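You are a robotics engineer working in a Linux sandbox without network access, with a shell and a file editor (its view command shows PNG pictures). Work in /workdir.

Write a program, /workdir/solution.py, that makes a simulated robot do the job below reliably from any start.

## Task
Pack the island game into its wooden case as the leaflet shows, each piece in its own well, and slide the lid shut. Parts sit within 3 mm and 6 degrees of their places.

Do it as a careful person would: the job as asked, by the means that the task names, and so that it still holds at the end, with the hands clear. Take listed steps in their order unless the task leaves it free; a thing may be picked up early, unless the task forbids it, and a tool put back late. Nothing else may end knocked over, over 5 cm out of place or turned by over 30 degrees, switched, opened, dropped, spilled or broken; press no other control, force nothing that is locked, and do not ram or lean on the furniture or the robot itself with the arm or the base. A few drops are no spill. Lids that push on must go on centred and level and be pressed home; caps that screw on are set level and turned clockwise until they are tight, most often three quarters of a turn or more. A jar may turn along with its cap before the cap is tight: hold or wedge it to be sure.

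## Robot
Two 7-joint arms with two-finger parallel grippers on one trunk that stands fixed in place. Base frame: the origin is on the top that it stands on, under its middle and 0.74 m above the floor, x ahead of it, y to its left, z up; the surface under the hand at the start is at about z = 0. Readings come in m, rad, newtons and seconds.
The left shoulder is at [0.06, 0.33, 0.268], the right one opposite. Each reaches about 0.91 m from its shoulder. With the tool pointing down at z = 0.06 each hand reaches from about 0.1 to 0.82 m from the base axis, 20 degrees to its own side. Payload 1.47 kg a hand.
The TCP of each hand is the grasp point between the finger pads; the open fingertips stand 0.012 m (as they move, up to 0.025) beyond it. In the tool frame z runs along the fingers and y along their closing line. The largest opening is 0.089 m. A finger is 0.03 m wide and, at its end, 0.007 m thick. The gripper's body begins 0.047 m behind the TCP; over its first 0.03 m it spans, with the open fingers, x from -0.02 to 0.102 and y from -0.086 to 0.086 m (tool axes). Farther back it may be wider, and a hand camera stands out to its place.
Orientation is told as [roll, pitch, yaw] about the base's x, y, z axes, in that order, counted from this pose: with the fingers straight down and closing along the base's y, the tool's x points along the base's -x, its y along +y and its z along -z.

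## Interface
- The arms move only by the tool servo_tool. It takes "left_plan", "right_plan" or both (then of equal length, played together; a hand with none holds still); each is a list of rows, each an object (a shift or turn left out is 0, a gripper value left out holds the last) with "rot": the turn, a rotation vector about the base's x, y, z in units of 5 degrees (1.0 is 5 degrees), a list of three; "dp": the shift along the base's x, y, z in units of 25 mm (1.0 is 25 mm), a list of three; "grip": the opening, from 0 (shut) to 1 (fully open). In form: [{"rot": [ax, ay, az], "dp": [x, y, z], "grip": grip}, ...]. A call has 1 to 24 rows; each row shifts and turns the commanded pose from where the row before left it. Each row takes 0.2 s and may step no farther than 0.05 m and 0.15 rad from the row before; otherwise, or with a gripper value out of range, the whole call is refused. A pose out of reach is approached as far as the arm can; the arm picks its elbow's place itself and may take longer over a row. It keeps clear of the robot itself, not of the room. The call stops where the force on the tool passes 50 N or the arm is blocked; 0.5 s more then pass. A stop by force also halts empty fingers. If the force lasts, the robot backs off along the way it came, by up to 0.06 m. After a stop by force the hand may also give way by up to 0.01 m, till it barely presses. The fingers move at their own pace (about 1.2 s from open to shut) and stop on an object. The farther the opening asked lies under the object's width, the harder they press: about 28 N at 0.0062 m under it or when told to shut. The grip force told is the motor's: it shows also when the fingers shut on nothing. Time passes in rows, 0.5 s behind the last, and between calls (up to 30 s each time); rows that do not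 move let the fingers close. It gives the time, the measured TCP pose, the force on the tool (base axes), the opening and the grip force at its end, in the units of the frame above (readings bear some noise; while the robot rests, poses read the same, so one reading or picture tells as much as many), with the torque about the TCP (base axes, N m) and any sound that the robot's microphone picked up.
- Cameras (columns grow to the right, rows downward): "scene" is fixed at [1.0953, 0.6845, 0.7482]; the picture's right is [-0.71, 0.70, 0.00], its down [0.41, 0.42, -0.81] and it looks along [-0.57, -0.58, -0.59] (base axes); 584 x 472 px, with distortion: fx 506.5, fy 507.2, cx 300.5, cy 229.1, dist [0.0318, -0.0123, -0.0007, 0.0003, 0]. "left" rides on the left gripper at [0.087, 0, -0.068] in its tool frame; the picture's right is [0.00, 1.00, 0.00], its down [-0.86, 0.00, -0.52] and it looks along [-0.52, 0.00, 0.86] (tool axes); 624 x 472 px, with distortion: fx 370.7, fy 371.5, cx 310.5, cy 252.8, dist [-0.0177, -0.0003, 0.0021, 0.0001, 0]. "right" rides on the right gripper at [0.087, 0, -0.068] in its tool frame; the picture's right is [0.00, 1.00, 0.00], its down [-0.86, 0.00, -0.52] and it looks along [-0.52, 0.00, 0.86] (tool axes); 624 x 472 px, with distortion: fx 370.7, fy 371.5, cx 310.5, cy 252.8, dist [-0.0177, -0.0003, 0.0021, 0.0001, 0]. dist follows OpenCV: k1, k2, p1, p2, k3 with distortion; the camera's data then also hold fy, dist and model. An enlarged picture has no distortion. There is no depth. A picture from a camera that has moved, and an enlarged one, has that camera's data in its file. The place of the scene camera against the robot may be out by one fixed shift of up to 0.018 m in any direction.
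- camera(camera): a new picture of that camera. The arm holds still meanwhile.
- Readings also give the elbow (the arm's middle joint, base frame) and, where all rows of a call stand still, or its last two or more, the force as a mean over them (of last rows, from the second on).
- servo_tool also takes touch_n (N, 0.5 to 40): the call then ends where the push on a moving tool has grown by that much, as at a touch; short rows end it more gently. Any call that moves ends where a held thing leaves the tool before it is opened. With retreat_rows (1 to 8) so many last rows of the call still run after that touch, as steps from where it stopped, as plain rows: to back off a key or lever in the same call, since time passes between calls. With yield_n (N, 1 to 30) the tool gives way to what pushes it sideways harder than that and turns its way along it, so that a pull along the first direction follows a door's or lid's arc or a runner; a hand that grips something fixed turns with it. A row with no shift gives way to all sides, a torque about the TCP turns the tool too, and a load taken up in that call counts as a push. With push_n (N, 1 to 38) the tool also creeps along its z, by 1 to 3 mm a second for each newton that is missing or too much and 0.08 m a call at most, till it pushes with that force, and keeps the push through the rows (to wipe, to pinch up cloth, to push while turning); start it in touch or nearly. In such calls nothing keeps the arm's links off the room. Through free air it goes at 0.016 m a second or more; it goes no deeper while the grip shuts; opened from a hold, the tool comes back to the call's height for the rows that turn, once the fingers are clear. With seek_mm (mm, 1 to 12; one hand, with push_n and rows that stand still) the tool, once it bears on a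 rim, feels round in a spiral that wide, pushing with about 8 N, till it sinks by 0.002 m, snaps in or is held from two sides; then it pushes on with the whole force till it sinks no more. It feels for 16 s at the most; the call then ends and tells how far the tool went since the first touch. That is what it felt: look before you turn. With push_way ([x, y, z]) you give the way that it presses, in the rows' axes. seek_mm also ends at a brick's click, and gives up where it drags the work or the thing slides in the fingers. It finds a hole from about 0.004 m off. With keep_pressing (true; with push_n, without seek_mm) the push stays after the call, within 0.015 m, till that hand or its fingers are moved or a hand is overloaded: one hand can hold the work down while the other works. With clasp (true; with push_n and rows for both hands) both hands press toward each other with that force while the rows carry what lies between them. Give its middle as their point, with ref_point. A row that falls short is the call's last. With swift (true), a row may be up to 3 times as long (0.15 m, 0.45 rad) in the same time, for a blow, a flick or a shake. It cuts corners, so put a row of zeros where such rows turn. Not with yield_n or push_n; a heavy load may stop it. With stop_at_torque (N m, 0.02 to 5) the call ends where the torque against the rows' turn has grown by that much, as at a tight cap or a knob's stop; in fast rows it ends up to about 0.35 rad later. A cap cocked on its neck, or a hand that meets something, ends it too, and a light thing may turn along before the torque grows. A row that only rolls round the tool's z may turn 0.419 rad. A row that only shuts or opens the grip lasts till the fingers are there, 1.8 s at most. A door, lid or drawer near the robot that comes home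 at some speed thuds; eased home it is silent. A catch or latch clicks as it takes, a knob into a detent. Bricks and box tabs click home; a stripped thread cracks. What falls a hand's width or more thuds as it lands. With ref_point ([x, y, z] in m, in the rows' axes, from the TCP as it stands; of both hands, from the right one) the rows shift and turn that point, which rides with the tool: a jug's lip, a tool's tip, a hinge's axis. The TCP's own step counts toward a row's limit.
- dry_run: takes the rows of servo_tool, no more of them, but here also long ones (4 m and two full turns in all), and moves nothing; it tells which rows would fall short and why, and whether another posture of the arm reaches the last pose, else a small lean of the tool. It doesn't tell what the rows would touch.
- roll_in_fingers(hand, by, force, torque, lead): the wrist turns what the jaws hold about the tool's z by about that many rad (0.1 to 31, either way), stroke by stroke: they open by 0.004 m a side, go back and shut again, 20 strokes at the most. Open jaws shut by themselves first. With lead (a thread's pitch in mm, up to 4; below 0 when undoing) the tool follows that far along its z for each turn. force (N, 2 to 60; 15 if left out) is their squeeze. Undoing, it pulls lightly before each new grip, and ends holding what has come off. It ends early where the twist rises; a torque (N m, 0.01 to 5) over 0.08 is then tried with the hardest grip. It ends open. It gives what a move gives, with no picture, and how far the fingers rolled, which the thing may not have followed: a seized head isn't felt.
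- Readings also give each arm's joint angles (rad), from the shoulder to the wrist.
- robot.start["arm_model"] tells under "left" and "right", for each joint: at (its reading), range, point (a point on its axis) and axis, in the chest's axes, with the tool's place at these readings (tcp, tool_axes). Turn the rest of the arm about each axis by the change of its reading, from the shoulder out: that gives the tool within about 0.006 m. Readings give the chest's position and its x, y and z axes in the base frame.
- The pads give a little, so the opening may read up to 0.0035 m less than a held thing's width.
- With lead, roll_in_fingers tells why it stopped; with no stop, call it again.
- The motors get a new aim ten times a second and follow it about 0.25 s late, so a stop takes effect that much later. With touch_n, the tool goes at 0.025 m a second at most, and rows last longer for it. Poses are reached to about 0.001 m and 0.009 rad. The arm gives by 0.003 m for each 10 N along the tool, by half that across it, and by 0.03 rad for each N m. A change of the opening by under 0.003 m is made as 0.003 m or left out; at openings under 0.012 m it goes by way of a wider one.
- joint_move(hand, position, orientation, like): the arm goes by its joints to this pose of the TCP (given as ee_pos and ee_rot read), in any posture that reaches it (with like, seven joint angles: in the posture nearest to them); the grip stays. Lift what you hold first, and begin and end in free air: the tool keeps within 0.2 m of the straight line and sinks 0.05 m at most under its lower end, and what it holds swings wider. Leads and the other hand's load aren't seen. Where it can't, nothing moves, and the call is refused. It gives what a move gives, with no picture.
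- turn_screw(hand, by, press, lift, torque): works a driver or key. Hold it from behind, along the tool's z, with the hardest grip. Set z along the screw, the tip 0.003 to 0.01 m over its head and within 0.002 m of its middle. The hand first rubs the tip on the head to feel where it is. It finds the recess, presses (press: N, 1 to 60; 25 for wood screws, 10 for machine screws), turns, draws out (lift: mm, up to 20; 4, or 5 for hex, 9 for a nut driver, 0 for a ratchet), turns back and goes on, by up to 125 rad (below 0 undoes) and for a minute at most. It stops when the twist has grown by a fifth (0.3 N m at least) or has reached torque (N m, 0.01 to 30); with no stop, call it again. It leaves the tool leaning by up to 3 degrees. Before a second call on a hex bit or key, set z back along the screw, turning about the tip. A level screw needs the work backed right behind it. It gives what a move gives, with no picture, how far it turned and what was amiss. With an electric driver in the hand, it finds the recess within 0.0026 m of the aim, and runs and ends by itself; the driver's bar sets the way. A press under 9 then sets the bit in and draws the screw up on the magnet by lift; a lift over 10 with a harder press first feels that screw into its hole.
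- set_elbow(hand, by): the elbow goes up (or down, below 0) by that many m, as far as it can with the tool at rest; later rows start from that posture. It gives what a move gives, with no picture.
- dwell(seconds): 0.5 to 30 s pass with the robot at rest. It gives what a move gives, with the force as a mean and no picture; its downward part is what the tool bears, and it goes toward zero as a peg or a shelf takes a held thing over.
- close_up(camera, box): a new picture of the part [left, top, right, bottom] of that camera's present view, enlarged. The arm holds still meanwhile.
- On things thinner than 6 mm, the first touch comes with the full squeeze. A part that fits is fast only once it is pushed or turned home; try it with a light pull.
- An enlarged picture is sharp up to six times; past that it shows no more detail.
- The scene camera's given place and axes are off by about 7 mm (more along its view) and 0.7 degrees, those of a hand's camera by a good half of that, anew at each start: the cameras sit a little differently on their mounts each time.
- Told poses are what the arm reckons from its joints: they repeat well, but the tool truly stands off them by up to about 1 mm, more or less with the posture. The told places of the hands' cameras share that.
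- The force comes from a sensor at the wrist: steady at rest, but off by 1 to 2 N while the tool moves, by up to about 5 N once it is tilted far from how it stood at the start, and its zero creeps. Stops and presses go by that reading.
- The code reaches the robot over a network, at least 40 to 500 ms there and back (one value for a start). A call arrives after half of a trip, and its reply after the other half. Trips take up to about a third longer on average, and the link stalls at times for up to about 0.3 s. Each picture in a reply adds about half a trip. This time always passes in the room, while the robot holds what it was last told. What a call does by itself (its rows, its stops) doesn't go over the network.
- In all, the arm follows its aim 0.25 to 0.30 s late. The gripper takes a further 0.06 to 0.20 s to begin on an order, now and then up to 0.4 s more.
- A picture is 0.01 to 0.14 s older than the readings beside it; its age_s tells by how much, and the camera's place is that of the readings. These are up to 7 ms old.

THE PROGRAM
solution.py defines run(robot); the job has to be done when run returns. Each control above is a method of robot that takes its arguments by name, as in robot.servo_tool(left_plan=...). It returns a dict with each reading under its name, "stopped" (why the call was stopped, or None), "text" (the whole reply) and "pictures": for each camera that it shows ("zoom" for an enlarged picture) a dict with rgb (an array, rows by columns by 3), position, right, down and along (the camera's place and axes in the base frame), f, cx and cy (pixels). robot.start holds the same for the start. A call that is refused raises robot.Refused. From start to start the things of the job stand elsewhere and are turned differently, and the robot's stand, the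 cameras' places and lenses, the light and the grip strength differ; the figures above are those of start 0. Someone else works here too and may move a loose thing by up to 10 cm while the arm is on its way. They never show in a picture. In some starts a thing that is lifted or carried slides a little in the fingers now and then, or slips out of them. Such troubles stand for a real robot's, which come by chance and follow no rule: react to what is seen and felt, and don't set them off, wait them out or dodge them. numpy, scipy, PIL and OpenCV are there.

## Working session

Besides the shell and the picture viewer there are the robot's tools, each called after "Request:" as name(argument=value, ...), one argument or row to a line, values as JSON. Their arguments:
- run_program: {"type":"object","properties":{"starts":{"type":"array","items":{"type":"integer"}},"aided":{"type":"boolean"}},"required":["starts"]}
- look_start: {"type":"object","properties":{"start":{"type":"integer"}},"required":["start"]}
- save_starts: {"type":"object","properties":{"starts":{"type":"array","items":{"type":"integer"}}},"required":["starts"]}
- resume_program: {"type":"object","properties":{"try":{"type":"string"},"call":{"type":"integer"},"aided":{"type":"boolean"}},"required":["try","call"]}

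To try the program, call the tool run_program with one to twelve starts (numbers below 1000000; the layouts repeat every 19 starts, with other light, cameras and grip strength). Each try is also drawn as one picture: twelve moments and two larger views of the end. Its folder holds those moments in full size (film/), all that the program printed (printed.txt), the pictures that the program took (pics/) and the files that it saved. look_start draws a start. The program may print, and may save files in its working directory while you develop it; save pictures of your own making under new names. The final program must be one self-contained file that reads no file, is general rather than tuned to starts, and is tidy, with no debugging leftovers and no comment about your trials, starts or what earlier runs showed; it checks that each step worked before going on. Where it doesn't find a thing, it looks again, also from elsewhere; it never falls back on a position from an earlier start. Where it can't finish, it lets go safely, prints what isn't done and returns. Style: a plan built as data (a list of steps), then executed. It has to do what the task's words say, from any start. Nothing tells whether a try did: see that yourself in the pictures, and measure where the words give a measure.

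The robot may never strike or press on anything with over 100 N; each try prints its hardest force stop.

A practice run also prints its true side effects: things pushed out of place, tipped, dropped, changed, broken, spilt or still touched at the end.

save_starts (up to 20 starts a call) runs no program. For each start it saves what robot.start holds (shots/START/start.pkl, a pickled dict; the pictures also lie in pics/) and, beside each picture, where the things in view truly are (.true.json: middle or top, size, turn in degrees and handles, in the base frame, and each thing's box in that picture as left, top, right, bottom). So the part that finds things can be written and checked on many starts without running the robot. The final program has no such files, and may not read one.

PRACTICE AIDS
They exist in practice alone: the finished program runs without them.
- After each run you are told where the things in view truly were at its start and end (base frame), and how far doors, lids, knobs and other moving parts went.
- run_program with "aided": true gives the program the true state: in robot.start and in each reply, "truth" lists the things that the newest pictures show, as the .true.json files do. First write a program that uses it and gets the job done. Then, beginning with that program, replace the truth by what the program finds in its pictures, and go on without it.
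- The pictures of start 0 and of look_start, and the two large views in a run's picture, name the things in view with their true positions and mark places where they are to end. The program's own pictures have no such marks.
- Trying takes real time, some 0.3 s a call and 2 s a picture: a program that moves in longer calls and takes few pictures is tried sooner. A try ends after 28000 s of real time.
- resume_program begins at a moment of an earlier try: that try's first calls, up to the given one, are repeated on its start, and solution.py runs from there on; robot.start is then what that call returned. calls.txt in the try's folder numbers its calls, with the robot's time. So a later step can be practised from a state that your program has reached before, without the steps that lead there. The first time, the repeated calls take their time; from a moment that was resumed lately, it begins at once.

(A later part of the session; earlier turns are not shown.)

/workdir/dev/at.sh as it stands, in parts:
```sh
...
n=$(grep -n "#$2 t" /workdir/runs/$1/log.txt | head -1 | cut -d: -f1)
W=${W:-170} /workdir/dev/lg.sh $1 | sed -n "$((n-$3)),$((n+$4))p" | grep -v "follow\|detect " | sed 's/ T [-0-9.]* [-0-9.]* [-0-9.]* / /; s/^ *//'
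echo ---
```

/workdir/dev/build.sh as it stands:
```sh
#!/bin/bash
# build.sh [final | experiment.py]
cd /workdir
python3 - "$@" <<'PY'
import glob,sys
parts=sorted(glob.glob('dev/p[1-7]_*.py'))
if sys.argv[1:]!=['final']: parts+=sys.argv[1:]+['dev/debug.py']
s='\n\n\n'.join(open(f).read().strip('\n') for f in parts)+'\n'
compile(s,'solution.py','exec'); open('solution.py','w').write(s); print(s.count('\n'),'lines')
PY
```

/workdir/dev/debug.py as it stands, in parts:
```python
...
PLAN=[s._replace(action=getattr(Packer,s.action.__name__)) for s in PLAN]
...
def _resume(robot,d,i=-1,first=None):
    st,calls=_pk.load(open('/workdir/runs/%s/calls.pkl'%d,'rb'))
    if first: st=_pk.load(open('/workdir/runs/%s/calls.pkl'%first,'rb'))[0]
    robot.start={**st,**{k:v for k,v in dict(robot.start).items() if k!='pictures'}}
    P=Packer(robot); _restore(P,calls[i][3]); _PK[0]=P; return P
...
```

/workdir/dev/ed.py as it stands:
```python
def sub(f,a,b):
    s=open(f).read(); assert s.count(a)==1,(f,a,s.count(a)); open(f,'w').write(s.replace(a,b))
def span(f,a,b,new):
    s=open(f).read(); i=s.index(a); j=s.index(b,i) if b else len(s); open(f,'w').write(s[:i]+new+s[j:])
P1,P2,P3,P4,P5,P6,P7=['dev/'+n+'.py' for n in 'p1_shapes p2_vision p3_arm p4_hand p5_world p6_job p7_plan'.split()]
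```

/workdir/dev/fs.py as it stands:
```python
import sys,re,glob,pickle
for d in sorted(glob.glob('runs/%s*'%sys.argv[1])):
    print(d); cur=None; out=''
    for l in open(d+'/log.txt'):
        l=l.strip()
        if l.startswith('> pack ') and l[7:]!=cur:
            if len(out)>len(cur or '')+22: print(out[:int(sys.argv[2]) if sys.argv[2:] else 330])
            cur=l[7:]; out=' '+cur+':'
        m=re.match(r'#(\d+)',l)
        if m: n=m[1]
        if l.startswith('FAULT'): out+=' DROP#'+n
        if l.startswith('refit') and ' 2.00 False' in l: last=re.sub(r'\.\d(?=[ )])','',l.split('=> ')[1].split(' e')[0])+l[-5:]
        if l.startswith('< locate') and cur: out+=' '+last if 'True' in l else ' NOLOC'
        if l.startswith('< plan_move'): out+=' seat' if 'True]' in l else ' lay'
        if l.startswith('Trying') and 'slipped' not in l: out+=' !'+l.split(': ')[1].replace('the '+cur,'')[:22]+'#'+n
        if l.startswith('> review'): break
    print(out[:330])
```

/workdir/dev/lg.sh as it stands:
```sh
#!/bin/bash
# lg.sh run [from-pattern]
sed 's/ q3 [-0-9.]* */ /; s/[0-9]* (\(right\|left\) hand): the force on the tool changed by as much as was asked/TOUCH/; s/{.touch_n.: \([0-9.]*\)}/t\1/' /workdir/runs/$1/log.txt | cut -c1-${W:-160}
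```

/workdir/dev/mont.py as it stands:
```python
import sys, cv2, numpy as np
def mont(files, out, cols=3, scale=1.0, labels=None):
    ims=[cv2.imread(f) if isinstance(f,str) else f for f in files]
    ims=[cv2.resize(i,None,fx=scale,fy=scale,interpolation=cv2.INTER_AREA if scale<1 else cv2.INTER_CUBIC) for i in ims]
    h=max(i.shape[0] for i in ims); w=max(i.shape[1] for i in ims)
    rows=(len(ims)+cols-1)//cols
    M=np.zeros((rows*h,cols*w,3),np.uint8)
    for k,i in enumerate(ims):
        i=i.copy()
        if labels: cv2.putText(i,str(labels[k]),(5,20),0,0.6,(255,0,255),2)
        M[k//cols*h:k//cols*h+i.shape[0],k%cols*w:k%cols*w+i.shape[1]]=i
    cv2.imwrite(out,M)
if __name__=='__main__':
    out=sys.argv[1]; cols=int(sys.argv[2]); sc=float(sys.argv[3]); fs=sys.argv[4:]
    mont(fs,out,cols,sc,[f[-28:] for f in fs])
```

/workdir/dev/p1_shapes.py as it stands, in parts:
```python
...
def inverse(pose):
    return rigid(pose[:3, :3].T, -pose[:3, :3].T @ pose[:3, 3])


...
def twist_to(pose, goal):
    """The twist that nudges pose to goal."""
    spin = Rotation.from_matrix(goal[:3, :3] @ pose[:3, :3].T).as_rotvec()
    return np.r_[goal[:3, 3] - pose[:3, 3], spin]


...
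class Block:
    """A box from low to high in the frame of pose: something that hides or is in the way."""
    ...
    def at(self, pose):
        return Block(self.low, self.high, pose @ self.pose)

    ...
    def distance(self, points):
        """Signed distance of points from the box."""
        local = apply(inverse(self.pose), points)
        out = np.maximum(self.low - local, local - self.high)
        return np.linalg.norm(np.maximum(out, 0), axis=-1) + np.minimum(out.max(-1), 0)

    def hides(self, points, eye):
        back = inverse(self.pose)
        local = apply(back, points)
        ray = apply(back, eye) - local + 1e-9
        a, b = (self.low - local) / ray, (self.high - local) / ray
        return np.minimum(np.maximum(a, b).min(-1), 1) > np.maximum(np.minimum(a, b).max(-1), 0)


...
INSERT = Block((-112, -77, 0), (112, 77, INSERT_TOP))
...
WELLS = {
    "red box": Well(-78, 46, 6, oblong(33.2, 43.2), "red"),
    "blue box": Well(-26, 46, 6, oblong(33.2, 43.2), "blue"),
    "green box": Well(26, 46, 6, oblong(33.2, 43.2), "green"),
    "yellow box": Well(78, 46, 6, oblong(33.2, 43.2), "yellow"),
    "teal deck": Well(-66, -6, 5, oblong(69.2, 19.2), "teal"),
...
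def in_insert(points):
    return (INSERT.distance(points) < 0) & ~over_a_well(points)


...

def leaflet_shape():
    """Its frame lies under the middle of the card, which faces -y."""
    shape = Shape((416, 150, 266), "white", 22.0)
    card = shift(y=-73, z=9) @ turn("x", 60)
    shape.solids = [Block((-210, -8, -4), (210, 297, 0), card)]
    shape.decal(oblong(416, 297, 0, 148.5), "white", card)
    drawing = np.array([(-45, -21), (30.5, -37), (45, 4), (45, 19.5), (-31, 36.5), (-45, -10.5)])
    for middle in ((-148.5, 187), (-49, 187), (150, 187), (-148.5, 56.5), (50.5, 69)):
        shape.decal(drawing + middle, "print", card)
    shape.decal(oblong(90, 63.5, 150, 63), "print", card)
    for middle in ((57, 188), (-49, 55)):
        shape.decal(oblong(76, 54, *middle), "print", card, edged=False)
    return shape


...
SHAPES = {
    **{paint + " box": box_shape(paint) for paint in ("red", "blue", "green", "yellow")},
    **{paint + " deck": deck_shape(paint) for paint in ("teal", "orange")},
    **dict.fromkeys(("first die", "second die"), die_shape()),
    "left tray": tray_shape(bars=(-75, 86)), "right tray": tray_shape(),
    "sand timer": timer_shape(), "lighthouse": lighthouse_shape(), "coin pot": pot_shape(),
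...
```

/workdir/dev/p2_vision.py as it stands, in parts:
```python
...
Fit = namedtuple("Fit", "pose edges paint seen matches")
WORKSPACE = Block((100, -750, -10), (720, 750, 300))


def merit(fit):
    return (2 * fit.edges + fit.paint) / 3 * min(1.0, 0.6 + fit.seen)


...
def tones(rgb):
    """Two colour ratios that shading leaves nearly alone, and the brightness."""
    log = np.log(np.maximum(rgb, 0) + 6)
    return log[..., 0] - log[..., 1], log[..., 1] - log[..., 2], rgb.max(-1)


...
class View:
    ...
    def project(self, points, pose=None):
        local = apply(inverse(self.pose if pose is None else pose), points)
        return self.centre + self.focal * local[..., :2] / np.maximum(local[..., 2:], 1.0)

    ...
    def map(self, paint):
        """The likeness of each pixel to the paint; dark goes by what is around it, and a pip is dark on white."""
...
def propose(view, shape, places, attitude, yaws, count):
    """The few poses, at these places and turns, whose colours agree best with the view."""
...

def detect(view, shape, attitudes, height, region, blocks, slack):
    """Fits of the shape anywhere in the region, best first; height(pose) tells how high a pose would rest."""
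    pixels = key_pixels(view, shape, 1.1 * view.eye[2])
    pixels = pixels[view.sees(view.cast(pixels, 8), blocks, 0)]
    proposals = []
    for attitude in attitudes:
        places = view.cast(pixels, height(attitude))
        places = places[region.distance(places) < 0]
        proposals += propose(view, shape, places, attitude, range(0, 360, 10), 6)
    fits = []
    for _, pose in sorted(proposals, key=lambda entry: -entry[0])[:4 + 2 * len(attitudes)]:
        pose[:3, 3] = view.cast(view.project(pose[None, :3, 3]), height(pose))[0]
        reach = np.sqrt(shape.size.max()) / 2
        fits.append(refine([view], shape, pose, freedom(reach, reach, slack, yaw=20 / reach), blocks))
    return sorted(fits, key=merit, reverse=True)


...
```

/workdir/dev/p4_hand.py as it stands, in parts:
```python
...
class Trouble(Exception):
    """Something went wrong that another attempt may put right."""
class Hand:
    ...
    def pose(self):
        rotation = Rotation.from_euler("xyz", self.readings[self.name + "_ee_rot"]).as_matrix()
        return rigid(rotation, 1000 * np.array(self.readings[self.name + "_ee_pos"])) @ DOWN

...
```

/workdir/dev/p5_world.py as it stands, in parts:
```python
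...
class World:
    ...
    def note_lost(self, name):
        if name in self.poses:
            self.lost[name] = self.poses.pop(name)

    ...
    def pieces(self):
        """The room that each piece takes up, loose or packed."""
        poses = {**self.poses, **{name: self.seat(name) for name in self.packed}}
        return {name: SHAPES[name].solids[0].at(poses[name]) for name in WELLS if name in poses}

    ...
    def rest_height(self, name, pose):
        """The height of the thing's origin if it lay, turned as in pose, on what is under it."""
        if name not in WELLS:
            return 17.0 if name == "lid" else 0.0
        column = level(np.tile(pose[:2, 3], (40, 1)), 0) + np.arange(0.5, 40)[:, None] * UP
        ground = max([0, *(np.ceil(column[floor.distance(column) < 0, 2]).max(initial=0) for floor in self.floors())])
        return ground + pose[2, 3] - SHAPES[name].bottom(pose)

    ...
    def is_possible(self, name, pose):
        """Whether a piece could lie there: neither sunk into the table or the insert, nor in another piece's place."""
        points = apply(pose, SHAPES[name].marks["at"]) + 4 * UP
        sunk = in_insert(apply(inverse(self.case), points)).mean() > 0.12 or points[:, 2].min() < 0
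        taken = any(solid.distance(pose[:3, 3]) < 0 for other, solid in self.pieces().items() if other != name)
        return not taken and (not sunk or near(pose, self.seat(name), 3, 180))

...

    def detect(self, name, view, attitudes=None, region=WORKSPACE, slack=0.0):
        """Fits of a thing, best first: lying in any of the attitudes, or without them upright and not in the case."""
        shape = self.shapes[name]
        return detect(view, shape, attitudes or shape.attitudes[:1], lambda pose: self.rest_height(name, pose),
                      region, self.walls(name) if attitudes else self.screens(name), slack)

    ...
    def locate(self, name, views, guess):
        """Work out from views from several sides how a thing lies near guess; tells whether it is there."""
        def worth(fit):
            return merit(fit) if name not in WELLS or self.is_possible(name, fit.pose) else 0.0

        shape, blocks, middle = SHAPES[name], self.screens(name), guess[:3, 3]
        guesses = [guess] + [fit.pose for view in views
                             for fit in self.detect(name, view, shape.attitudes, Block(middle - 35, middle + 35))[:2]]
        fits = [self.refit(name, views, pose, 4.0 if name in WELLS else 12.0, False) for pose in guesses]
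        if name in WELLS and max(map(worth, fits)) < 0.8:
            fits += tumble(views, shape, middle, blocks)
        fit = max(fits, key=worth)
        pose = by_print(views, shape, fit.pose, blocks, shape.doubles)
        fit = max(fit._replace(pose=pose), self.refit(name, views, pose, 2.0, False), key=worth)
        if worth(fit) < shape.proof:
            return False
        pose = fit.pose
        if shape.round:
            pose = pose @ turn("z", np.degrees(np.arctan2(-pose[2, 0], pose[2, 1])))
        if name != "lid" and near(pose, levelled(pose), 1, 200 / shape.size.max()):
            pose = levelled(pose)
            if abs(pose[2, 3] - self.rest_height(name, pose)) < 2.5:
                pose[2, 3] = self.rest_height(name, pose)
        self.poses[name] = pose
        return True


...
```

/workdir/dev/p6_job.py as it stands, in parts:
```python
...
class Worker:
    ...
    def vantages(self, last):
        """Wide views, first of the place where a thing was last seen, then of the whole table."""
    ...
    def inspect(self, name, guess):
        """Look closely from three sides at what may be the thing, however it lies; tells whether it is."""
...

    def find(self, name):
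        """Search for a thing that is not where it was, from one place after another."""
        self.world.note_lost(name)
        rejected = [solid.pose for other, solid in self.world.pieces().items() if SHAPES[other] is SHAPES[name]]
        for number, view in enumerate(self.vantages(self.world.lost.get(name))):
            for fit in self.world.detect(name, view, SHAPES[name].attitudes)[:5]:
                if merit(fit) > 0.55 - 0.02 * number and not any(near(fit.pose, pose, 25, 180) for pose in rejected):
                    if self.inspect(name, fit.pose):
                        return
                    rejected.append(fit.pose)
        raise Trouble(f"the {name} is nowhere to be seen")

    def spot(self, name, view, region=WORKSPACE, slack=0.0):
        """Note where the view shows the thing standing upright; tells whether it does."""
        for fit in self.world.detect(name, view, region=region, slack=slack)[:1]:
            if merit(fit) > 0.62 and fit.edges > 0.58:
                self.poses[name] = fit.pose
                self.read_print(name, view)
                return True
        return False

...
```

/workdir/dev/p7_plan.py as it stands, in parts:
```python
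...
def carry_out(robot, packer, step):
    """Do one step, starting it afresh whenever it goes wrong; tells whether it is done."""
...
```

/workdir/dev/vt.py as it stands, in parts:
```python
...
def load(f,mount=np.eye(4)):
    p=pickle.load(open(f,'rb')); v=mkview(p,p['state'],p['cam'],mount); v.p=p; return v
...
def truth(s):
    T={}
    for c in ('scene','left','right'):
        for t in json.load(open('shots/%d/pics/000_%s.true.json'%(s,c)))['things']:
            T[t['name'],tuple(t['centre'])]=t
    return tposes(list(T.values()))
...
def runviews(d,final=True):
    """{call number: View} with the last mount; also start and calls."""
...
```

```bash
cd /workdir; python3 dev/fs.py 025 260; n=$(grep -n "^Trying.*no way" runs/025_start53/log.txt | head -1 | cut -d: -f1); dev/lg.sh 025_start53 | tail -n +$((n-20)) | grep -v "refit \|detect \|follow\|refine \|find_tray\|< inspect\|> locate\|> spot\|< spot\|> measure_load\|choose_grip" | sed 's/ T [-0-9.]* [-0-9.]* [-0-9.]* / /; s/^ *//' | head -70
```

```text
runs/025_start49
 red box: seat DROP#82 NOLOC (439 -213 58 y94 l0)m0.94 seat
 blue box: seat DROP#138 (438 -21 36 y-41 l120)m0.88 lay (436 -286 20 y137 l89)m0.91 lay (437 -286 22 y89 l0)m0.89 seat
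 green box: seat DROP#240 (433 -52 56 y88 l30)m0.95 seat
 yellow box: seat DROP#290 (432 -80 59 y54 l88)m0.89 lay (447 -246 22 y60 l0)m0.93 seat
 teal deck: seat DROP#365 (486 -63 33 y89 l12)m0.94 seat
 sand timer: seat DROP#433 (584 -329 16 y-135 l0)m0.90 seat
 lighthouse: seat DROP#481 (529 -35 70 y167 l1)m0.70 seat
 coin pot: seat DROP#540 (547 155 15 y-168 l178)m0.77 lay (590 234 19 y-90 l88)m0.91 lay (587 235 21 y153 l0)m0.85 seat
 first die: seat DROP#651 (611 -353 14 y78 l0)m0.73 seat
 second die: (606 315 13 y90 l1)m0.90 seat DROP#716 (533 115 62 y89 l89)m0.86 lay (578 225 14 y120 l0)m0.80 seat
runs/025_start53
 red box: seat DROP#81 (413 -216 22 y97 l0)m0.95 seat
 blue box: seat DROP#130 (409 -363 22 y110 l0)m0.95 seat
 green box: seat DROP#178 (429 -171 22 y73 l0)m0.94 seat
 yellow box: seat DROP#226 (420 -244 22 y80 l0)m0.98 seat
 teal deck: seat DROP#274 (498 -212 26 y92 l179)m0.93 lay (518 -193 38 y89 l90)m0.93 seat
 sand timer: seat DROP#377 (506 -2 44 y85 l18)m0.86 seat
 lighthouse: seat DROP#427 (528 72 30 y162 l92)m0.93 lay (468 -224 13 y115 l93)m0.90 lay (468 -222 25 y51 l0)m0.81 seat
 coin pot: seat DROP#528 (587 328 19 y-131 l92)m0.84 lay (608 292 19 y-2 l90)m0.89 lay (605 292 21 y-132 l0)m0.82 seat
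 first die: seat DROP#631 (607 -282 14 y38 l0)m0.83 seat
 second die: (608 384 14 y93 l0)m0.86 seat DROP#696 NOLOC NOLOC (218 -111 9 y69 l69)m0.87 !there is no way to tak#744 NOLOC NOLOC !the right hand did not#776 NOLOC !the right hand did not#804 !the right hand did not#826
runs/025_start55
 red box: seat DROP#79 (429 -162 22 y92 l0)m0.96 seat
 yellow box: seat DROP#168 (425 64 56 y89 l46)m0.96 seat
 teal deck: seat DROP#220 (485 -6 34 y-90 l12)m0.95 seat
 sand timer: seat DROP#288 (541 -149 16 y-83 l0)m0.92 seat
 lighthouse: seat DROP#336 (561 -30 83 y-15 l0)m0.75 seat
 second die: seat DROP#429 (627 164 9 y-66 l89)m0.83 lay (602 377 15 y-0 l90)m0.92 lay (603 377 14 y-0 l0)m0.91 seat
runs/025_start58
 red box: seat (467 -264 22 y90 l0)m0.98 ! has moved.#46 (467 -264 22 y90 l0)m0.97 seat DROP#70 (475 -274 22 y70 l0)m0.93 seat
 green box: seat DROP#138 (426 -218 22 y90 l0)m0.96 seat
 teal deck: seat DROP#208 (508 -214 25 y88 l0)m0.94 seat
 orange deck: seat DROP#256 (514 -351 26 y90 l0)m0.92 seat
 sand timer: seat DROP#304 (538 -198 22 y93 l9)m0.88 seat
 lighthouse: seat DROP#354 (590 9 38 y25 l65)m0.94 lay (476 -343 24 y-6 l0)m0.79 seat
 coin pot: seat DROP#430 (594 135 24 y69 l122)m0.82 lay (603 214 18 y7 l91)m0.84 lay (604 212 20 y-17 l179)m0.76 lay (603 212 18 y124 l89)m0.86 lay (605 213 21 y92 l0)m0.80 seat
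 second die: (616 292 14 y89 l0)m0.91 seat DROP#622 (593 314 14 y-2 l179)m0.88 lay (608 353 14 y0 l89)m0.90 lay (608 353 14 y0 l0)m0.90 seat
#740 t1308 r j (480.7 -450.2 260.4 y-179.9 l0.2) F -0.4 0.2 -0.1 g88.8/0 
#741 t1310 l j (527.2 377.0 328.7 y-180.0 l21.1) F -0.4 -0.1 -0.2 g88.8/0 
> survey right []
#743 t1313 l j (479.7 449.3 260.9 y179.8 l0.2) F -0.5 -0.3 -0.5 g88.8/0 
#744 t1314 r j (515.7 -263.0 328.2 y179.9 l21.3) F 0.0 0.4 -0.3 g88.8/0 
> advance second die
> plan_move second die [(528.4 53.1 22.8 y90.0 l0.0)]
> make_room second die
> draw_out second die
Trying to put the second die into its well: there is no way to take the second die.
> let_go 
> pack second die
> arrange_case 
> glance case
#746 t1317 r j (503.0 14.0 179.3 y180.0 l11.1) F 0.2 0.5 0.0 g88.8/0 
< glance True
> examine second die
> inspect second die (218.8 -111.0 9.4 y68.0 l74.5)
tumble => [(254.8 -114.0 20.0 y39.6 l73.0) e0.00 p0.00 s0.00 m0.00 (254.8 -114.0 20.0 y-67.2 l130.9) e0.00 p0.00 s0.00 m0.00 (254.8 -114.0 20.0 y9.8 l32.3) 
< locate False
> find second die
#751 t1324 r j (229.7 -111.3 240.0 y179.9 l19.2) F 0.4 0.4 -0.1 g88.8/0 
#753 t1329 r j (491.0 -0.1 239.7 y179.9 l19.1) F -0.4 0.4 0.1 g88.8/0 
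> inspect second die (529.5 53.5 30.0 y-87.6 l0.0)
#755 t1336 r j (529.8 45.9 116.2 y89.8 l0.7) F -0.5 0.6 0.4 g88.8/0 
#757 t1340 r j (529.8 60.1 116.2 y-90.0 l0.6) F 0.1 0.2 -0.1 g88.8/0 
#759 t1343 r j (537.4 53.4 115.6 y179.8 l0.7) F -0.1 0.4 -0.1 g88.8/0 
tumble => [(525.5 15.5 20.7 y155.5 l119.9) e0.36 p0.64 s0.44 m0.45 (528.9 19.3 30.7 y-95.2 l52.8) e0.42 p0.76 s1.00 m0.53 (531.3 12.4 29.9 y140.1 l112.4) e
< locate False
#761 t1358 r j (491.5 -319.6 239.7 y-180.0 l19.0) F 0.3 0.2 -0.1 g88.8/0 
#763 t1364 r j (480.0 -449.2 259.6 y-179.9 l0.3) F 0.3 0.5 -0.1 g88.8/0 
#764 t1366 l j (491.7 379.5 240.1 y-180.0 l19.2) F -0.5 0.1 -0.1 g88.8/0 
#766 t1369 l j (480.1 449.6 260.4 y179.9 l0.2) F -0.6 -0.1 -0.5 g88.8/0 
#767 t1373 r j (257.6 -217.7 255.8 y110.1 l0.9) F 0.1 0.4 -0.2 g88.8/0 
> inspect second die (114.3 -339.4 10.0 y-147.1 l90.0)
REFUSED joint_move it found no way there; nothing moved
#771 t1381 r j (210.8 -370.1 185.6 y-166.4 l13.6) F -0.1 0.2 -0.2 g88.8/0 
REFUSED joint_move it found no way there; nothing moved
REFUSED joint_move it found no way there; nothing moved
#774 t1383 r j (186.7 -383.8 165.4 y-142.7 l17.4) F 0.1 0.5 0.0 g88.8/0 
REFUSED joint_move it found no way there; nothing moved
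#776 t1384 r s (174.8 -386.5 155.6 y-130.1 l19.5) F 0.2 0.1 0.3 g88.8/0 
Trying to put the second die into its well: the right hand did not get where it should.
> let_go 
> pack second die
> arrange_case 
> glance case
#777 t1388 r j (503.7 12.6 179.6 y180.0 l11.0) F -0.2 -0.1 -0.2 g88.8/0 
< glance True
> examine second die
> find second die
#779 t1392 r j (230.3 -110.9 239.4 y179.7 l19.2) F -0.1 0.1 0.0 g88.8/0 
#781 t1398 r j (491.2 0.2 239.8 y179.9 l19.0) F 0.0 0.2 0.1 g88.8/0 
> inspect second die (529.5 52.7 30.0 y-86.2 l0.0)
#783 t1404 r j (530.4 45.8 115.8 y89.9 l0.9) F -0.1 0.3 0.2 g88.8/0 
#785 t1409 r j (529.6 60.8 115.8 y-90.0 l0.9) F -0.2 0.2 0.0 g88.8/0 
#787 t1411 r j (537.4 53.0 115.5 y-180.0 l0.7) F -0.2 0.6 0.1 g88.8/0 
tumble => [(528.0 16.3 23.7 y-178.4 l72.9) e0.35 p0.69 s0.65 m0.46 (528.0 14.4 21.0 y-89.7 l86.3) e0.52 p0.63 s0.33 m0.52 (528.0 14.4 19.3 y1.2 l160.9) e0.
< locate False
#789 t1428 r j (490.7 -320.8 239.5 y179.8 l19.1) F -0.2 0.6 -0.3 g88.8/0 
#791 t1436 r j (479.6 -450.7 259.6 y179.9 l0.1) F -0.1 0.3 0.2 g88.8/0 
#792 t1438 l j (490.8 380.5 240.3 y180.0 l19.0) F -0.4 0.3 -0.3 g88.8/0 
#794 t1442 l j (480.2 450.9 259.5 y-179.9 l0.1) F -0.3 0.1 -0.2 g88.8/0 
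#795 t1445 r j (257.2 -217.7 255.5 y110.1 l0.9) F 0.0 0.3 0.1 g88.8/0 
> inspect second die (112.8 -341.1 10.0 y124.5 l90.0)
REFUSED joint_move it found no way there; nothing moved
#799 t1455 r j (210.8 -370.7 186.2 y-166.4 l13.5) F 0.0 0.5 -0.2 g88.8/0 
REFUSED joint_move it found no way there; nothing moved
REFUSED joint_move it found no way there; nothing moved
#802 t1456 r j (187.0 -384.5 165.7 y-142.9 l17.4) F -0.1 0.3 -0.2 g88.8/0 
```

```bash
cd /workdir; n=$(grep -n "FAULT second" runs/025_start53/log.txt | head -1 | cut -d: -f1); W=330 dev/lg.sh 025_start53 | tail -n +$n | grep "detect second\|inspect\|#.* j \|refit second.*2.00" | sed 's/ F .*//; s/^ *//' | head -48 | cut -c1-300; cat dev/show.py
```

```text
#699 t1182 l j (480.5 449.4 260.3 y-179.8 l0.0)
#700 t1184 r j (502.6 14.7 180.4 y-179.9 l11.1)
#702 t1186 r j (480.0 -449.9 260.2 y180.0 l0.2)
#703 t1189 l j (551.3 100.4 240.2 y179.8 l19.2)
detect second die V705 [(0.0 0.0 0.0 y0.0 l0.0) (0.0 0.0 0.0 y0.0 l90.0) (0.0 0.0 0.0 y0.0 l90.0) (0.0 0.0 0.0 y-180.0 l0.0)] => [(530.8 27.4 30.0 y-130.7 l90.0) e0.47 p0.69 s0.85 m0.54 (531.3 33.1 30.0 y-123.5 l180.0) e0.36 p0.79 s0.94 m0.50 (525.6 54.6 30.0 y94.9 l90.0) e0.34 p0.83 s1.00 m0.50 (52
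#706 t1200 l j (479.2 450.0 260.1 y179.9 l0.2)
#707 t1203 r j (490.9 -1.3 240.6 y-179.9 l19.2)
detect second die V708 [(0.0 0.0 0.0 y0.0 l0.0) (0.0 0.0 0.0 y0.0 l90.0) (0.0 0.0 0.0 y0.0 l90.0) (0.0 0.0 0.0 y-180.0 l0.0)] => [(529.3 6.0 30.0 y91.6 l90.0) e0.61 p0.70 s1.00 m0.64 (528.9 3.0 30.0 y-2.1 l90.0) e0.48 p0.73 s1.00 m0.56 (528.9 2.8 30.0 y177.8 l90.0) e0.48 p0.73 s1.00 m0.56 (528.8 3.0
#709 t1209 r j (480.2 -449.5 260.1 y180.0 l0.3)
#710 t1210 l j (490.5 380.0 239.3 y-179.9 l19.1)
detect second die V711 [(0.0 0.0 0.0 y0.0 l0.0) (0.0 0.0 0.0 y0.0 l90.0) (0.0 0.0 0.0 y0.0 l90.0) (0.0 0.0 0.0 y-180.0 l0.0)] => [(522.6 161.4 10.0 y-83.3 l0.0) e0.46 p0.45 s1.00 m0.45 (522.6 161.5 10.0 y-83.6 l90.0) e0.45 p0.42 s1.00 m0.44 (522.6 161.4 10.0 y-173.8 l0.0) e0.45 p0.43 s1.00 m0.44 (52
#712 t1214 l j (479.6 450.1 259.9 y179.9 l0.1)
#713 t1216 r j (490.9 -320.0 239.2 y180.0 l19.1)
detect second die V714 [(0.0 0.0 0.0 y0.0 l0.0) (0.0 0.0 0.0 y0.0 l90.0) (0.0 0.0 0.0 y0.0 l90.0) (0.0 0.0 0.0 y-180.0 l0.0)] => [(428.4 -548.3 10.0 y-84.9 l90.0) e0.33 p0.79 s1.00 m0.48 (428.6 -553.1 10.0 y-96.1 l90.0) e0.31 p0.80 s1.00 m0.47 (431.1 -553.9 10.0 y-17.0 l90.0) e0.33 p0.74 s1.00 m0.47
#715 t1223 r j (479.8 -449.5 260.5 y-180.0 l0.2)
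#716 t1225 l j (578.7 -7.6 254.9 y109.6 l0.9)
detect second die V717 [(0.0 0.0 0.0 y0.0 l0.0) (0.0 0.0 0.0 y0.0 l90.0) (0.0 0.0 0.0 y0.0 l90.0) (0.0 0.0 0.0 y-180.0 l0.0)] => [(530.0 52.2 30.0 y94.4 l90.0) e0.39 p0.78 s1.00 m0.52 (537.6 47.1 30.0 y59.9 l180.0) e0.34 p0.73 s0.86 m0.47 (542.4 53.5 30.0 y100.1 l90.0) e0.30 p0.79 s0.52 m0.47 (537.7
> inspect second die (530.0 52.2 30.0 y94.4 l90.0)
#718 t1233 l j (480.8 450.3 260.1 y-180.0 l0.1)
#719 t1237 r j (530.6 44.8 115.6 y90.1 l0.6)
#721 t1242 r j (530.1 59.9 116.4 y-90.2 l0.7)
#723 t1244 r j (537.7 52.3 115.9 y179.8 l0.8)
detect second die V720 [(0.0 0.0 0.0 y0.0 l0.0) (0.0 0.0 0.0 y0.0 l90.0) (0.0 0.0 0.0 y0.0 l90.0) (0.0 0.0 0.0 y-180.0 l0.0)] => [(528.5 26.1 30.0 y-88.9 l180.0) e0.39 p0.57 s0.62 m0.45 (527.4 52.7 30.0 y90.8 l90.0) e0.38 p0.48 s1.00 m0.42 (527.4 52.6 30.0 y-179.9 l90.0) e0.37 p0.44 s1.00 m0.39 (524
detect second die V722 [(0.0 0.0 0.0 y0.0 l0.0) (0.0 0.0 0.0 y0.0 l90.0) (0.0 0.0 0.0 y0.0 l90.0) (0.0 0.0 0.0 y-180.0 l0.0)] => [(528.0 54.4 30.0 y-89.9 l90.0) e0.54 p0.58 s1.00 m0.56 (528.0 54.4 30.0 y-179.8 l90.0) e0.53 p0.55 s1.00 m0.54 (527.7 54.4 30.0 y-0.9 l90.0) e0.48 p0.54 s1.00 m0.50 (528.
detect second die V724 [(0.0 0.0 0.0 y0.0 l0.0) (0.0 0.0 0.0 y0.0 l90.0) (0.0 0.0 0.0 y0.0 l90.0) (0.0 0.0 0.0 y-180.0 l0.0)] => [(522.7 53.3 30.0 y-178.9 l90.0) e0.44 p0.55 s0.89 m0.48 (531.4 49.4 30.0 y133.0 l90.0) e0.32 p0.65 s0.61 m0.43 (522.9 52.6 30.0 y-176.3 l180.0) e0.31 p0.54 s0.89 m0.39 (5
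refit second die [V720 V722 V724] (528.4 52.9 27.5 y-34.7 l90.8) 2.00 False => (528.6 52.2 26.5 y-21.9 l90.7) e0.38 p0.57 s0.86 m0.44
< inspect False
#725 t1257 r j (518.6 -106.7 255.5 y109.9 l0.6)
detect second die V726 [(0.0 0.0 0.0 y0.0 l0.0) (0.0 0.0 0.0 y0.0 l90.0) (0.0 0.0 0.0 y0.0 l90.0) (0.0 0.0 0.0 y-180.0 l0.0)] => [(528.7 26.4 30.0 y178.9 l90.0) e0.66 p0.89 s0.74 m0.74 (528.6 26.3 30.0 y-91.2 l90.0) e0.65 p0.89 s0.73 m0.73 (528.6 26.5 30.0 y88.4 l90.0) e0.65 p0.88 s0.78 m0.73 (528.6
#727 t1265 r j (479.8 -450.9 260.2 y179.8 l0.3)
#728 t1267 l j (518.6 274.8 254.8 y109.9 l0.8)
detect second die V729 [(0.0 0.0 0.0 y0.0 l0.0) (0.0 0.0 0.0 y0.0 l90.0) (0.0 0.0 0.0 y0.0 l90.0) (0.0 0.0 0.0 y-180.0 l0.0)] => [(288.3 201.6 10.0 y-133.5 l180.0) e0.21 p0.42 s0.87 m0.28 (288.2 200.1 10.0 y-131.4 l90.0) e0.21 p0.38 s0.83 m0.27 (282.9 210.6 10.0 y-85.7 l180.0) e0.19 p0.42 s0.64 m0.2
#730 t1271 l j (480.2 449.6 260.9 y179.8 l0.0)
#731 t1273 r j (519.0 -427.0 255.7 y109.9 l0.7)
detect second die V732 [(0.0 0.0 0.0 y0.0 l0.0) (0.0 0.0 0.0 y0.0 l90.0) (0.0 0.0 0.0 y0.0 l90.0) (0.0 0.0 0.0 y-180.0 l0.0)] => [(197.4 -121.1 10.0 y154.9 l180.0) e0.38 p0.87 s0.90 m0.54 (221.4 -142.6 10.0 y172.0 l180.0) e0.35 p0.83 s1.00 m0.51 (220.8 -126.3 10.0 y137.9 l180.0) e0.29 p0.92 s0.72 m0
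> inspect second die (197.4 -121.1 10.0 y-25.1 l0.0)
detect second die V733 [(0.0 0.0 0.0 y0.0 l0.0) (0.0 0.0 0.0 y0.0 l90.0) (0.0 0.0 0.0 y0.0 l90.0) (0.0 0.0 0.0 y-180.0 l0.0)] => [(212.1 -135.0 10.0 y164.1 l180.0) e0.39 p0.82 s1.00 m0.53 (225.6 -136.9 10.0 y92.4 l0.0) e0.31 p0.81 s0.86 m0.48 (224.9 -137.0 10.0 y134.4 l180.0) e0.28 p0.85 s0.90 m0.47
detect second die V734 [(0.0 0.0 0.0 y0.0 l0.0) (0.0 0.0 0.0 y0.0 l90.0) (0.0 0.0 0.0 y0.0 l90.0) (0.0 0.0 0.0 y-180.0 l0.0)] => [(224.7 -135.9 10.0 y57.3 l90.0) e0.31 p0.81 s0.86 m0.48 (225.0 -141.8 10.0 y169.0 l90.0) e0.29 p0.81 s0.96 m0.46 (214.1 -131.3 10.0 y161.7 l180.0) e0.27 p0.83 s0.92 m0.46
detect second die V735 [(0.0 0.0 0.0 y0.0 l0.0) (0.0 0.0 0.0 y0.0 l90.0) (0.0 0.0 0.0 y0.0 l90.0) (0.0 0.0 0.0 y-180.0 l0.0)] => [(217.1 -130.4 10.0 y136.5 l90.0) e0.34 p0.85 s0.89 m0.51 (214.1 -131.3 10.0 y158.4 l180.0) e0.30 p0.84 s0.93 m0.48 (224.6 -135.2 10.0 y63.9 l90.0) e0.32 p0.81 s0.82 m0.48
refit second die [V733 V734 V735] (210.6 -134.5 10.9 y-8.1 l100.5) 2.00 False => (208.9 -137.0 10.4 y120.0 l86.5) e0.49 p0.82 s0.87 m0.60
< inspect False
> inspect second die (221.4 -142.6 10.0 y-8.0 l0.0)
#737 t1299 r j (243.0 -202.6 111.4 y-70.0 l51.2)
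detect second die V736 [(0.0 0.0 0.0 y0.0 l0.0) (0.0 0.0 0.0 y0.0 l90.0) (0.0 0.0 0.0 y0.0 l90.0) (0.0 0.0 0.0 y-180.0 l0.0)] => [(217.0 -112.3 10.0 y164.5 l180.0) e0.39 p0.77 s0.45 m0.52 (225.6 -134.6 10.0 y152.4 l90.0) e0.29 p0.85 s0.79 m0.48 (209.7 -124.8 10.0 y129.5 l90.0) e0.27 p0.87 s0.90 m0.4
detect second die V738 [(0.0 0.0 0.0 y0.0 l0.0) (0.0 0.0 0.0 y0.0 l90.0) (0.0 0.0 0.0 y0.0 l90.0) (0.0 0.0 0.0 y-180.0 l0.0)] => []
detect second die V739 [(0.0 0.0 0.0 y0.0 l0.0) (0.0 0.0 0.0 y0.0 l90.0) (0.0 0.0 0.0 y0.0 l90.0) (0.0 0.0 0.0 y-180.0 l0.0)] => []
refit second die [V736 V738 V739] (218.8 -111.0 9.4 y68.0 l74.5) 2.00 False => (218.9 -111.0 9.3 y69.5 l69.3) e0.80 p1.00 s0.48 m0.87
< inspect True
from vt import *
d=sys.argv[1]; V,start,calls=runviews(d); ims=[]
sc=float(sys.argv[2])
for a in sys.argv[3:]:
    n=int(a); im=V[n].raw[:,:,::-1].copy(); cv2.putText(im,a,(5,20),0,.7,(0,255,0),2); ims.append(cv2.resize(im,None,fx=sc,fy=sc))
c=2 if len(ims)<=4 else 3
while len(ims)%c: ims.append(ims[0]*0)
cv2.imwrite('dev/m.png',np.vstack([np.hstack(ims[i:i+c]) for i in range(0,len(ims),c)]))
```

```bash
cd /workdir && python3 dev/show.py runs/025_start53 0.85 705 711 717 729 732 736
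```

```text
(no output)
```

View /workdir/dev/m.png

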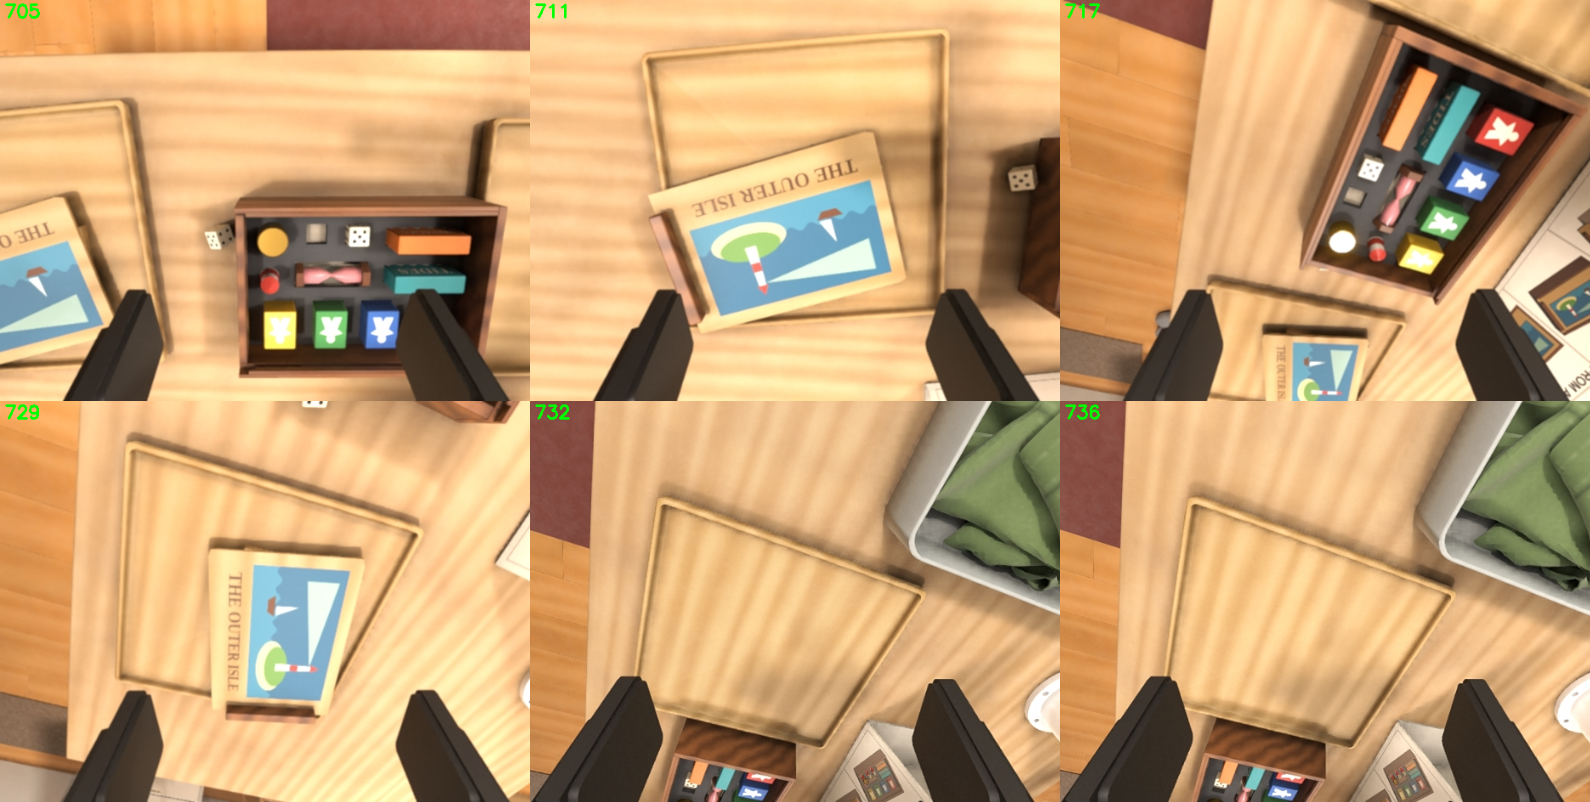

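```bash
cd /workdir && cat > dev/t46.py <<'E'
from vt import *
V,start,calls=runviews('runs/025_start53')
ims=[]
for n in (705,711,708):
    v=V[n]; c=v.project(np.array([[524,158,12.]]))[0]; x,y=c.astype(int)
    sl=np.s_[max(y-30,0):y+30,max(x-30,0):x+30]
    a,b,val=tones(v.rgb[y-5:y+6,x-5:x+6].reshape(-1,3)); k=val>np.median(val)
    print(n,c,np.median(a[k]),np.median(b[k]),np.median(val[k]))
    row=[v.rgb[sl][:,:,::-1]]+[np.dstack([v.map(p)[sl]*255]*3) for p in('white','chalk','dark','pip')]
    ims.append(np.hstack([cv2.resize(r.clip(0,255).astype('u1'),(240,240),interpolation=cv2.INTER_CUBIC) for r in row]))
print([t for t in V[705].truth if 'die' in t['name']])
cv2.imwrite('dev/m.png',np.vstack(ims))
E
python3 dev/t46.py
```

```text
705 [254.04377319 279.05482473] 0.010396004 0.119386196 249.98291
711 [577.52916648 208.89479441] 0.14586163 0.26187372 171.39568
708 [117.1005682  201.36893279] 0.14518523 0.26706266 91.69534
[{'name': 'game die', 'centre': [0.529, 0.013, 0.023], 'size': [0.02, 0.02, 0.02], 'yaw': 90.0, 'tilt': 0, 'foot_top_z': [0.013, 0.033]}, {'name': 'game die', 'centre': [0.524, 0.154, 0.013], 'size': [0.02, 0.02, 0.02], 'yaw': -162.0, 'tilt': 45, 'foot_top_z': [-0.001, 0.027]}]
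```

View /workdir/dev/m.png

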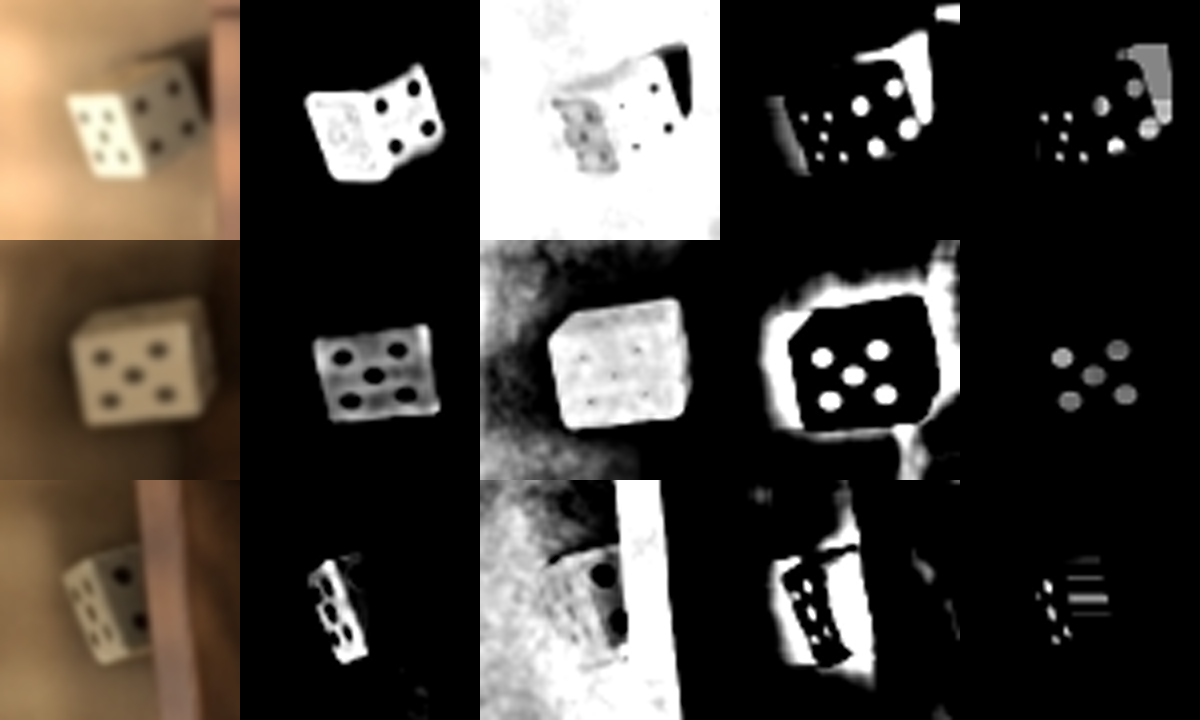

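```bash
cd /workdir && cat > dev/t47.py <<'E'
from vt import *
for d in sorted(glob.glob('runs/02[0-9]*')):
    start,calls=pickle.load(open(d+'/calls.pkl','rb'))
    P=[c[3]['poses']['leaflet'] for c in calls if c[3] and 'leaflet' in c[3]['poses']]
    T=truth(int(d.split('start')[1])%19).get('leaflet')
    print(d[5:],[(twist_to(T,p)*[1,1,1,57,57,57])[[0,1,5]].round().astype(int).tolist() for p in (P[0],P[-1])],end=' | ')
E
python3 dev/t47.py
```

```text
020_start100 [[3, 1, 0], [2, 1, 0]] | 020_start101 [[-4, -3, -1], [0, 0, -1]] | 020_start102 [[8, -7, 0], [1, 0, 0]] | 020_start103 [[-4, 7, 0], [0, 1, 0]] | 020_start104 [[0, 1, 0], [0, 0, 0]] | 020_start105 [[1, -4, 0], [0, 0, 0]] | 020_start106 [[-2, 3, 0], [-1, -1, 0]] | 020_start107 [[-3, 7, -1], [0, 0, 0]] | 021_start40 [[5, 1, 0], [0, -2, 0]] | 021_start43 [[2, -4, 0], [1, 0, 0]] | 021_start45 [[4, 3, 0], [1, 0, 0]] | 021_start48 [[3, 0, 0], [-1, 0, 0]] | 022_start40 [[5, 1, 0], [-1, -2, 0]] | 022_start46 [[1, 3, 0], [1, 1, 0]] | 022_start47 [[-3, 3, 0], [-2, 1, 0]] | 022_start48 [[3, 0, 0], [-1, 0, 0]] | 023_start20 [[-11, 9, 0], [1, 0, 0]] | 023_start23 [[4, 2, -1], [1, 0, 0]] | 023_start49 [[-5, -6, 0], [1, 0, 0]] | 023_start52 [[-7, -4, 0], [-1, -1, 0]] | 024_start108 [[1, -4, 0], [1, -3, 0]] | 024_start109 [[-3, -3, 0], [0, -1, 0]] | 024_start110 [[-9, 6, -1], [-1, -1, -1]] | 024_start111 [[-2, 4, -1], [0, 0, 0]] | 024_start112 [[-3, 5, 0], [0, 0, 0]] | 024_start113 [[5, 2, -1], [1, -1, 0]] | 024_start114 [[-6, -1, 0], [-1, -1, 0]] | 024_start115 [[5, 3, 0], [1, 0, 0]] | 024_start116 [[-9, -4, 1], [-2, -2, 0]] | 024_start117 [[1, 1, -1], [-1, 0, 0]] | 024_start118 [[-3, 1, 0], [1, -1, 0]] | 025_start49 [[-4, -6, 0], [1, 0, 0]] | 025_start53 [[5, 1, -1], [-1, -1, -1]] | 025_start55 [[1, -2, 1], [-1, 0, 0]]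 | 025_start58 [[1, 5, -1], [0, 0, 0]] | 
```

```bash
cd /workdir && cat > /tmp/e.py <<'E'
exec(open('dev/ed.py').read())
sub(P2,'WORKSPACE = Block((100, -750, -10), (720, 750, 300))\n','WORKSPACE = Block((200, -750, -10), (720, 750, 300))\n')
sub(P2,'''def detect(view, shape, attitudes, height, region, blocks, slack):
    """Fits of the shape anywhere in the region, best first; height(pose) tells how high a pose would rest."""
''','''def detect(view, shape, attitudes, height, allowed, blocks, slack):
    """Fits of the shape at any allowed place, best first; height(pose) tells how high a pose would rest."""
''')
sub(P2,'''        places = places[region.distance(places) < 0]
        proposals += propose(view, shape, places, attitude''','''        proposals += propose(view, shape, places[allowed(places)], attitude''')
sub(P1,'''    def hides(self, points, eye):
        back = inverse(self.pose)
''','''    def holds(self, points):
        return self.distance(points) < 0

    def hides(self, points, eye):
        back = inverse(self.pose)
''')
sub(P1,'(INSERT.distance(points) < 0) & ~over','INSERT.holds(points) & ~over')
sub(P5,'column[floor.distance(column) < 0, 2]','column[floor.holds(column), 2]')
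sub(P5,'any(solid.distance(pose[:3, 3]) < 0 for','any(solid.holds(pose[:3, 3]) for')
sub(P5,'attitudes=None, region=WORKSPACE, slack=0.0','attitudes=None, allowed=WORKSPACE.holds, slack=0.0')
sub(P5,'                      region, self.walls','                      allowed, self.walls')
sub(P5,'''        guesses = [guess] + [fit.pose for view in views
                             for fit in self.detect(name, view, shape.attitudes, Block(middle - 35, middle + 35))[:2]]
''','''        nearby = Block(middle - 35, middle + 35).holds
        guesses = [guess] + [fit.pose for view in views for fit in self.detect(name, view, shape.attitudes, nearby)[:2]]
''')
sub(P5,'''            return merit(fit) if name not in WELLS or self.is_possible(name, fit.pose) else 0.0
''','''            possible = name not in WELLS or self.is_possible(name, fit.pose)
            return merit(fit) if possible and len(fit.matches) > 1 else 0.0
''')
sub(P6,'def spot(self, name, view, region=WORKSPACE, slack=0.0):','def spot(self, name, view, slack=0.0):')
sub(P6,'self.world.detect(name, view, region=region, slack=slack)','self.world.detect(name, view, slack=slack)')
span(P6,'    def find(self, name):','    def spot(self','''    def find(self, name):
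        """Search for a thing that is not where it was, from one place after another, getting ever less choosy."""
        def untried(places):
            far = [np.linalg.norm(places - pose[:3, 3], axis=-1) > 25 for pose in rejected]
            return np.all([WORKSPACE.holds(places), ~LEAFLET_STAND.at(self.poses["leaflet"]).holds(places), *far], 0)

        self.world.note_lost(name)
        rejected = [solid.pose for other, solid in self.world.pieces().items() if SHAPES[other] is SHAPES[name]]
        fits = []
        for number, view in enumerate(self.vantages(self.world.lost.get(name))):
            fits += self.world.detect(name, view, SHAPES[name].attitudes, untried)
            for _ in range(2):
                fit = max((fit for fit in fits if untried(fit.pose[:3, 3])), key=merit, default=None)
                if fit and merit(fit) > max(0.55 - 0.04 * number, 0.33):
                    if self.inspect(name, fit.pose):
                        return
                    rejected.append(fit.pose)
        raise Trouble(f"the {name} is nowhere to be seen")

''')
sub(P1,'''def leaflet_shape():
    """Its frame lies under the middle of the card, which faces -y."""
''','''# The leaflet's frame lies under the middle of its card, which faces -y.
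LEAFLET_STAND = Block((-215, -150, -10), (215, 75, 300))


def leaflet_shape():
''')
E
python3 /tmp/e.py; cat dev/e22.py; grep -n "FAULT second" -A4 runs/025_start53/log.txt | cut -c1-150; sed -n '700,712p' runs/025_start53/calls.txt | cut -c1-120
```

```text
def experiment(robot):
    P=_resume(robot,'013_start10',-1)
    for step in PLAN:
        if 'lighthouse' in step.aim: carry_out(robot,P,step)
1692:FAULT second die 9 14
1693-     #697 t1178 l s (540.3 99.9 110.7 y-179.6 l0.1) F -0.1 -0.2 -0.1 T -0.01 -0.03 0.02 g24.4/0 q3 0.16  
1694-     #698 t1179 l s (540.4 100.1 110.7 y-179.6 l0.1) F 0.0 -0.3 0.1 T 0.01 -0.02 0.02 g13.2/0 q3 0.16  
1695-Trying to put the second die into its well: the second die slipped out of the fingers.
1696-> let_go 
700 1183.9 s joint_move
701 1184.0 s camera
702 1186.4 s joint_move
703 1189.1 s joint_move
704 1191.2 s servo_tool
705 1191.3 s camera
706 1200.2 s joint_move
707 1203.1 s joint_move
708 1203.2 s camera
709 1208.8 s joint_move
710 1210.2 s joint_move
711 1210.3 s camera
712 1213.8 s joint_move
```

```bash
cd /workdir && sed -i 's/Block((-215, -150, -10), (215, 75, 300))/Block((-215, -75, -10), (215, 150, 300))/' dev/p1_shapes.py && cat > dev/e23.py <<'E'
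def experiment(robot):
    P=_resume(robot,'025_start53',698)
    for step in PLAN[18:]:
        if not carry_out(robot,P,step): print('Not done',step.aim); break
E
dev/build.sh dev/e23.py
```

```text
2220 lines
```

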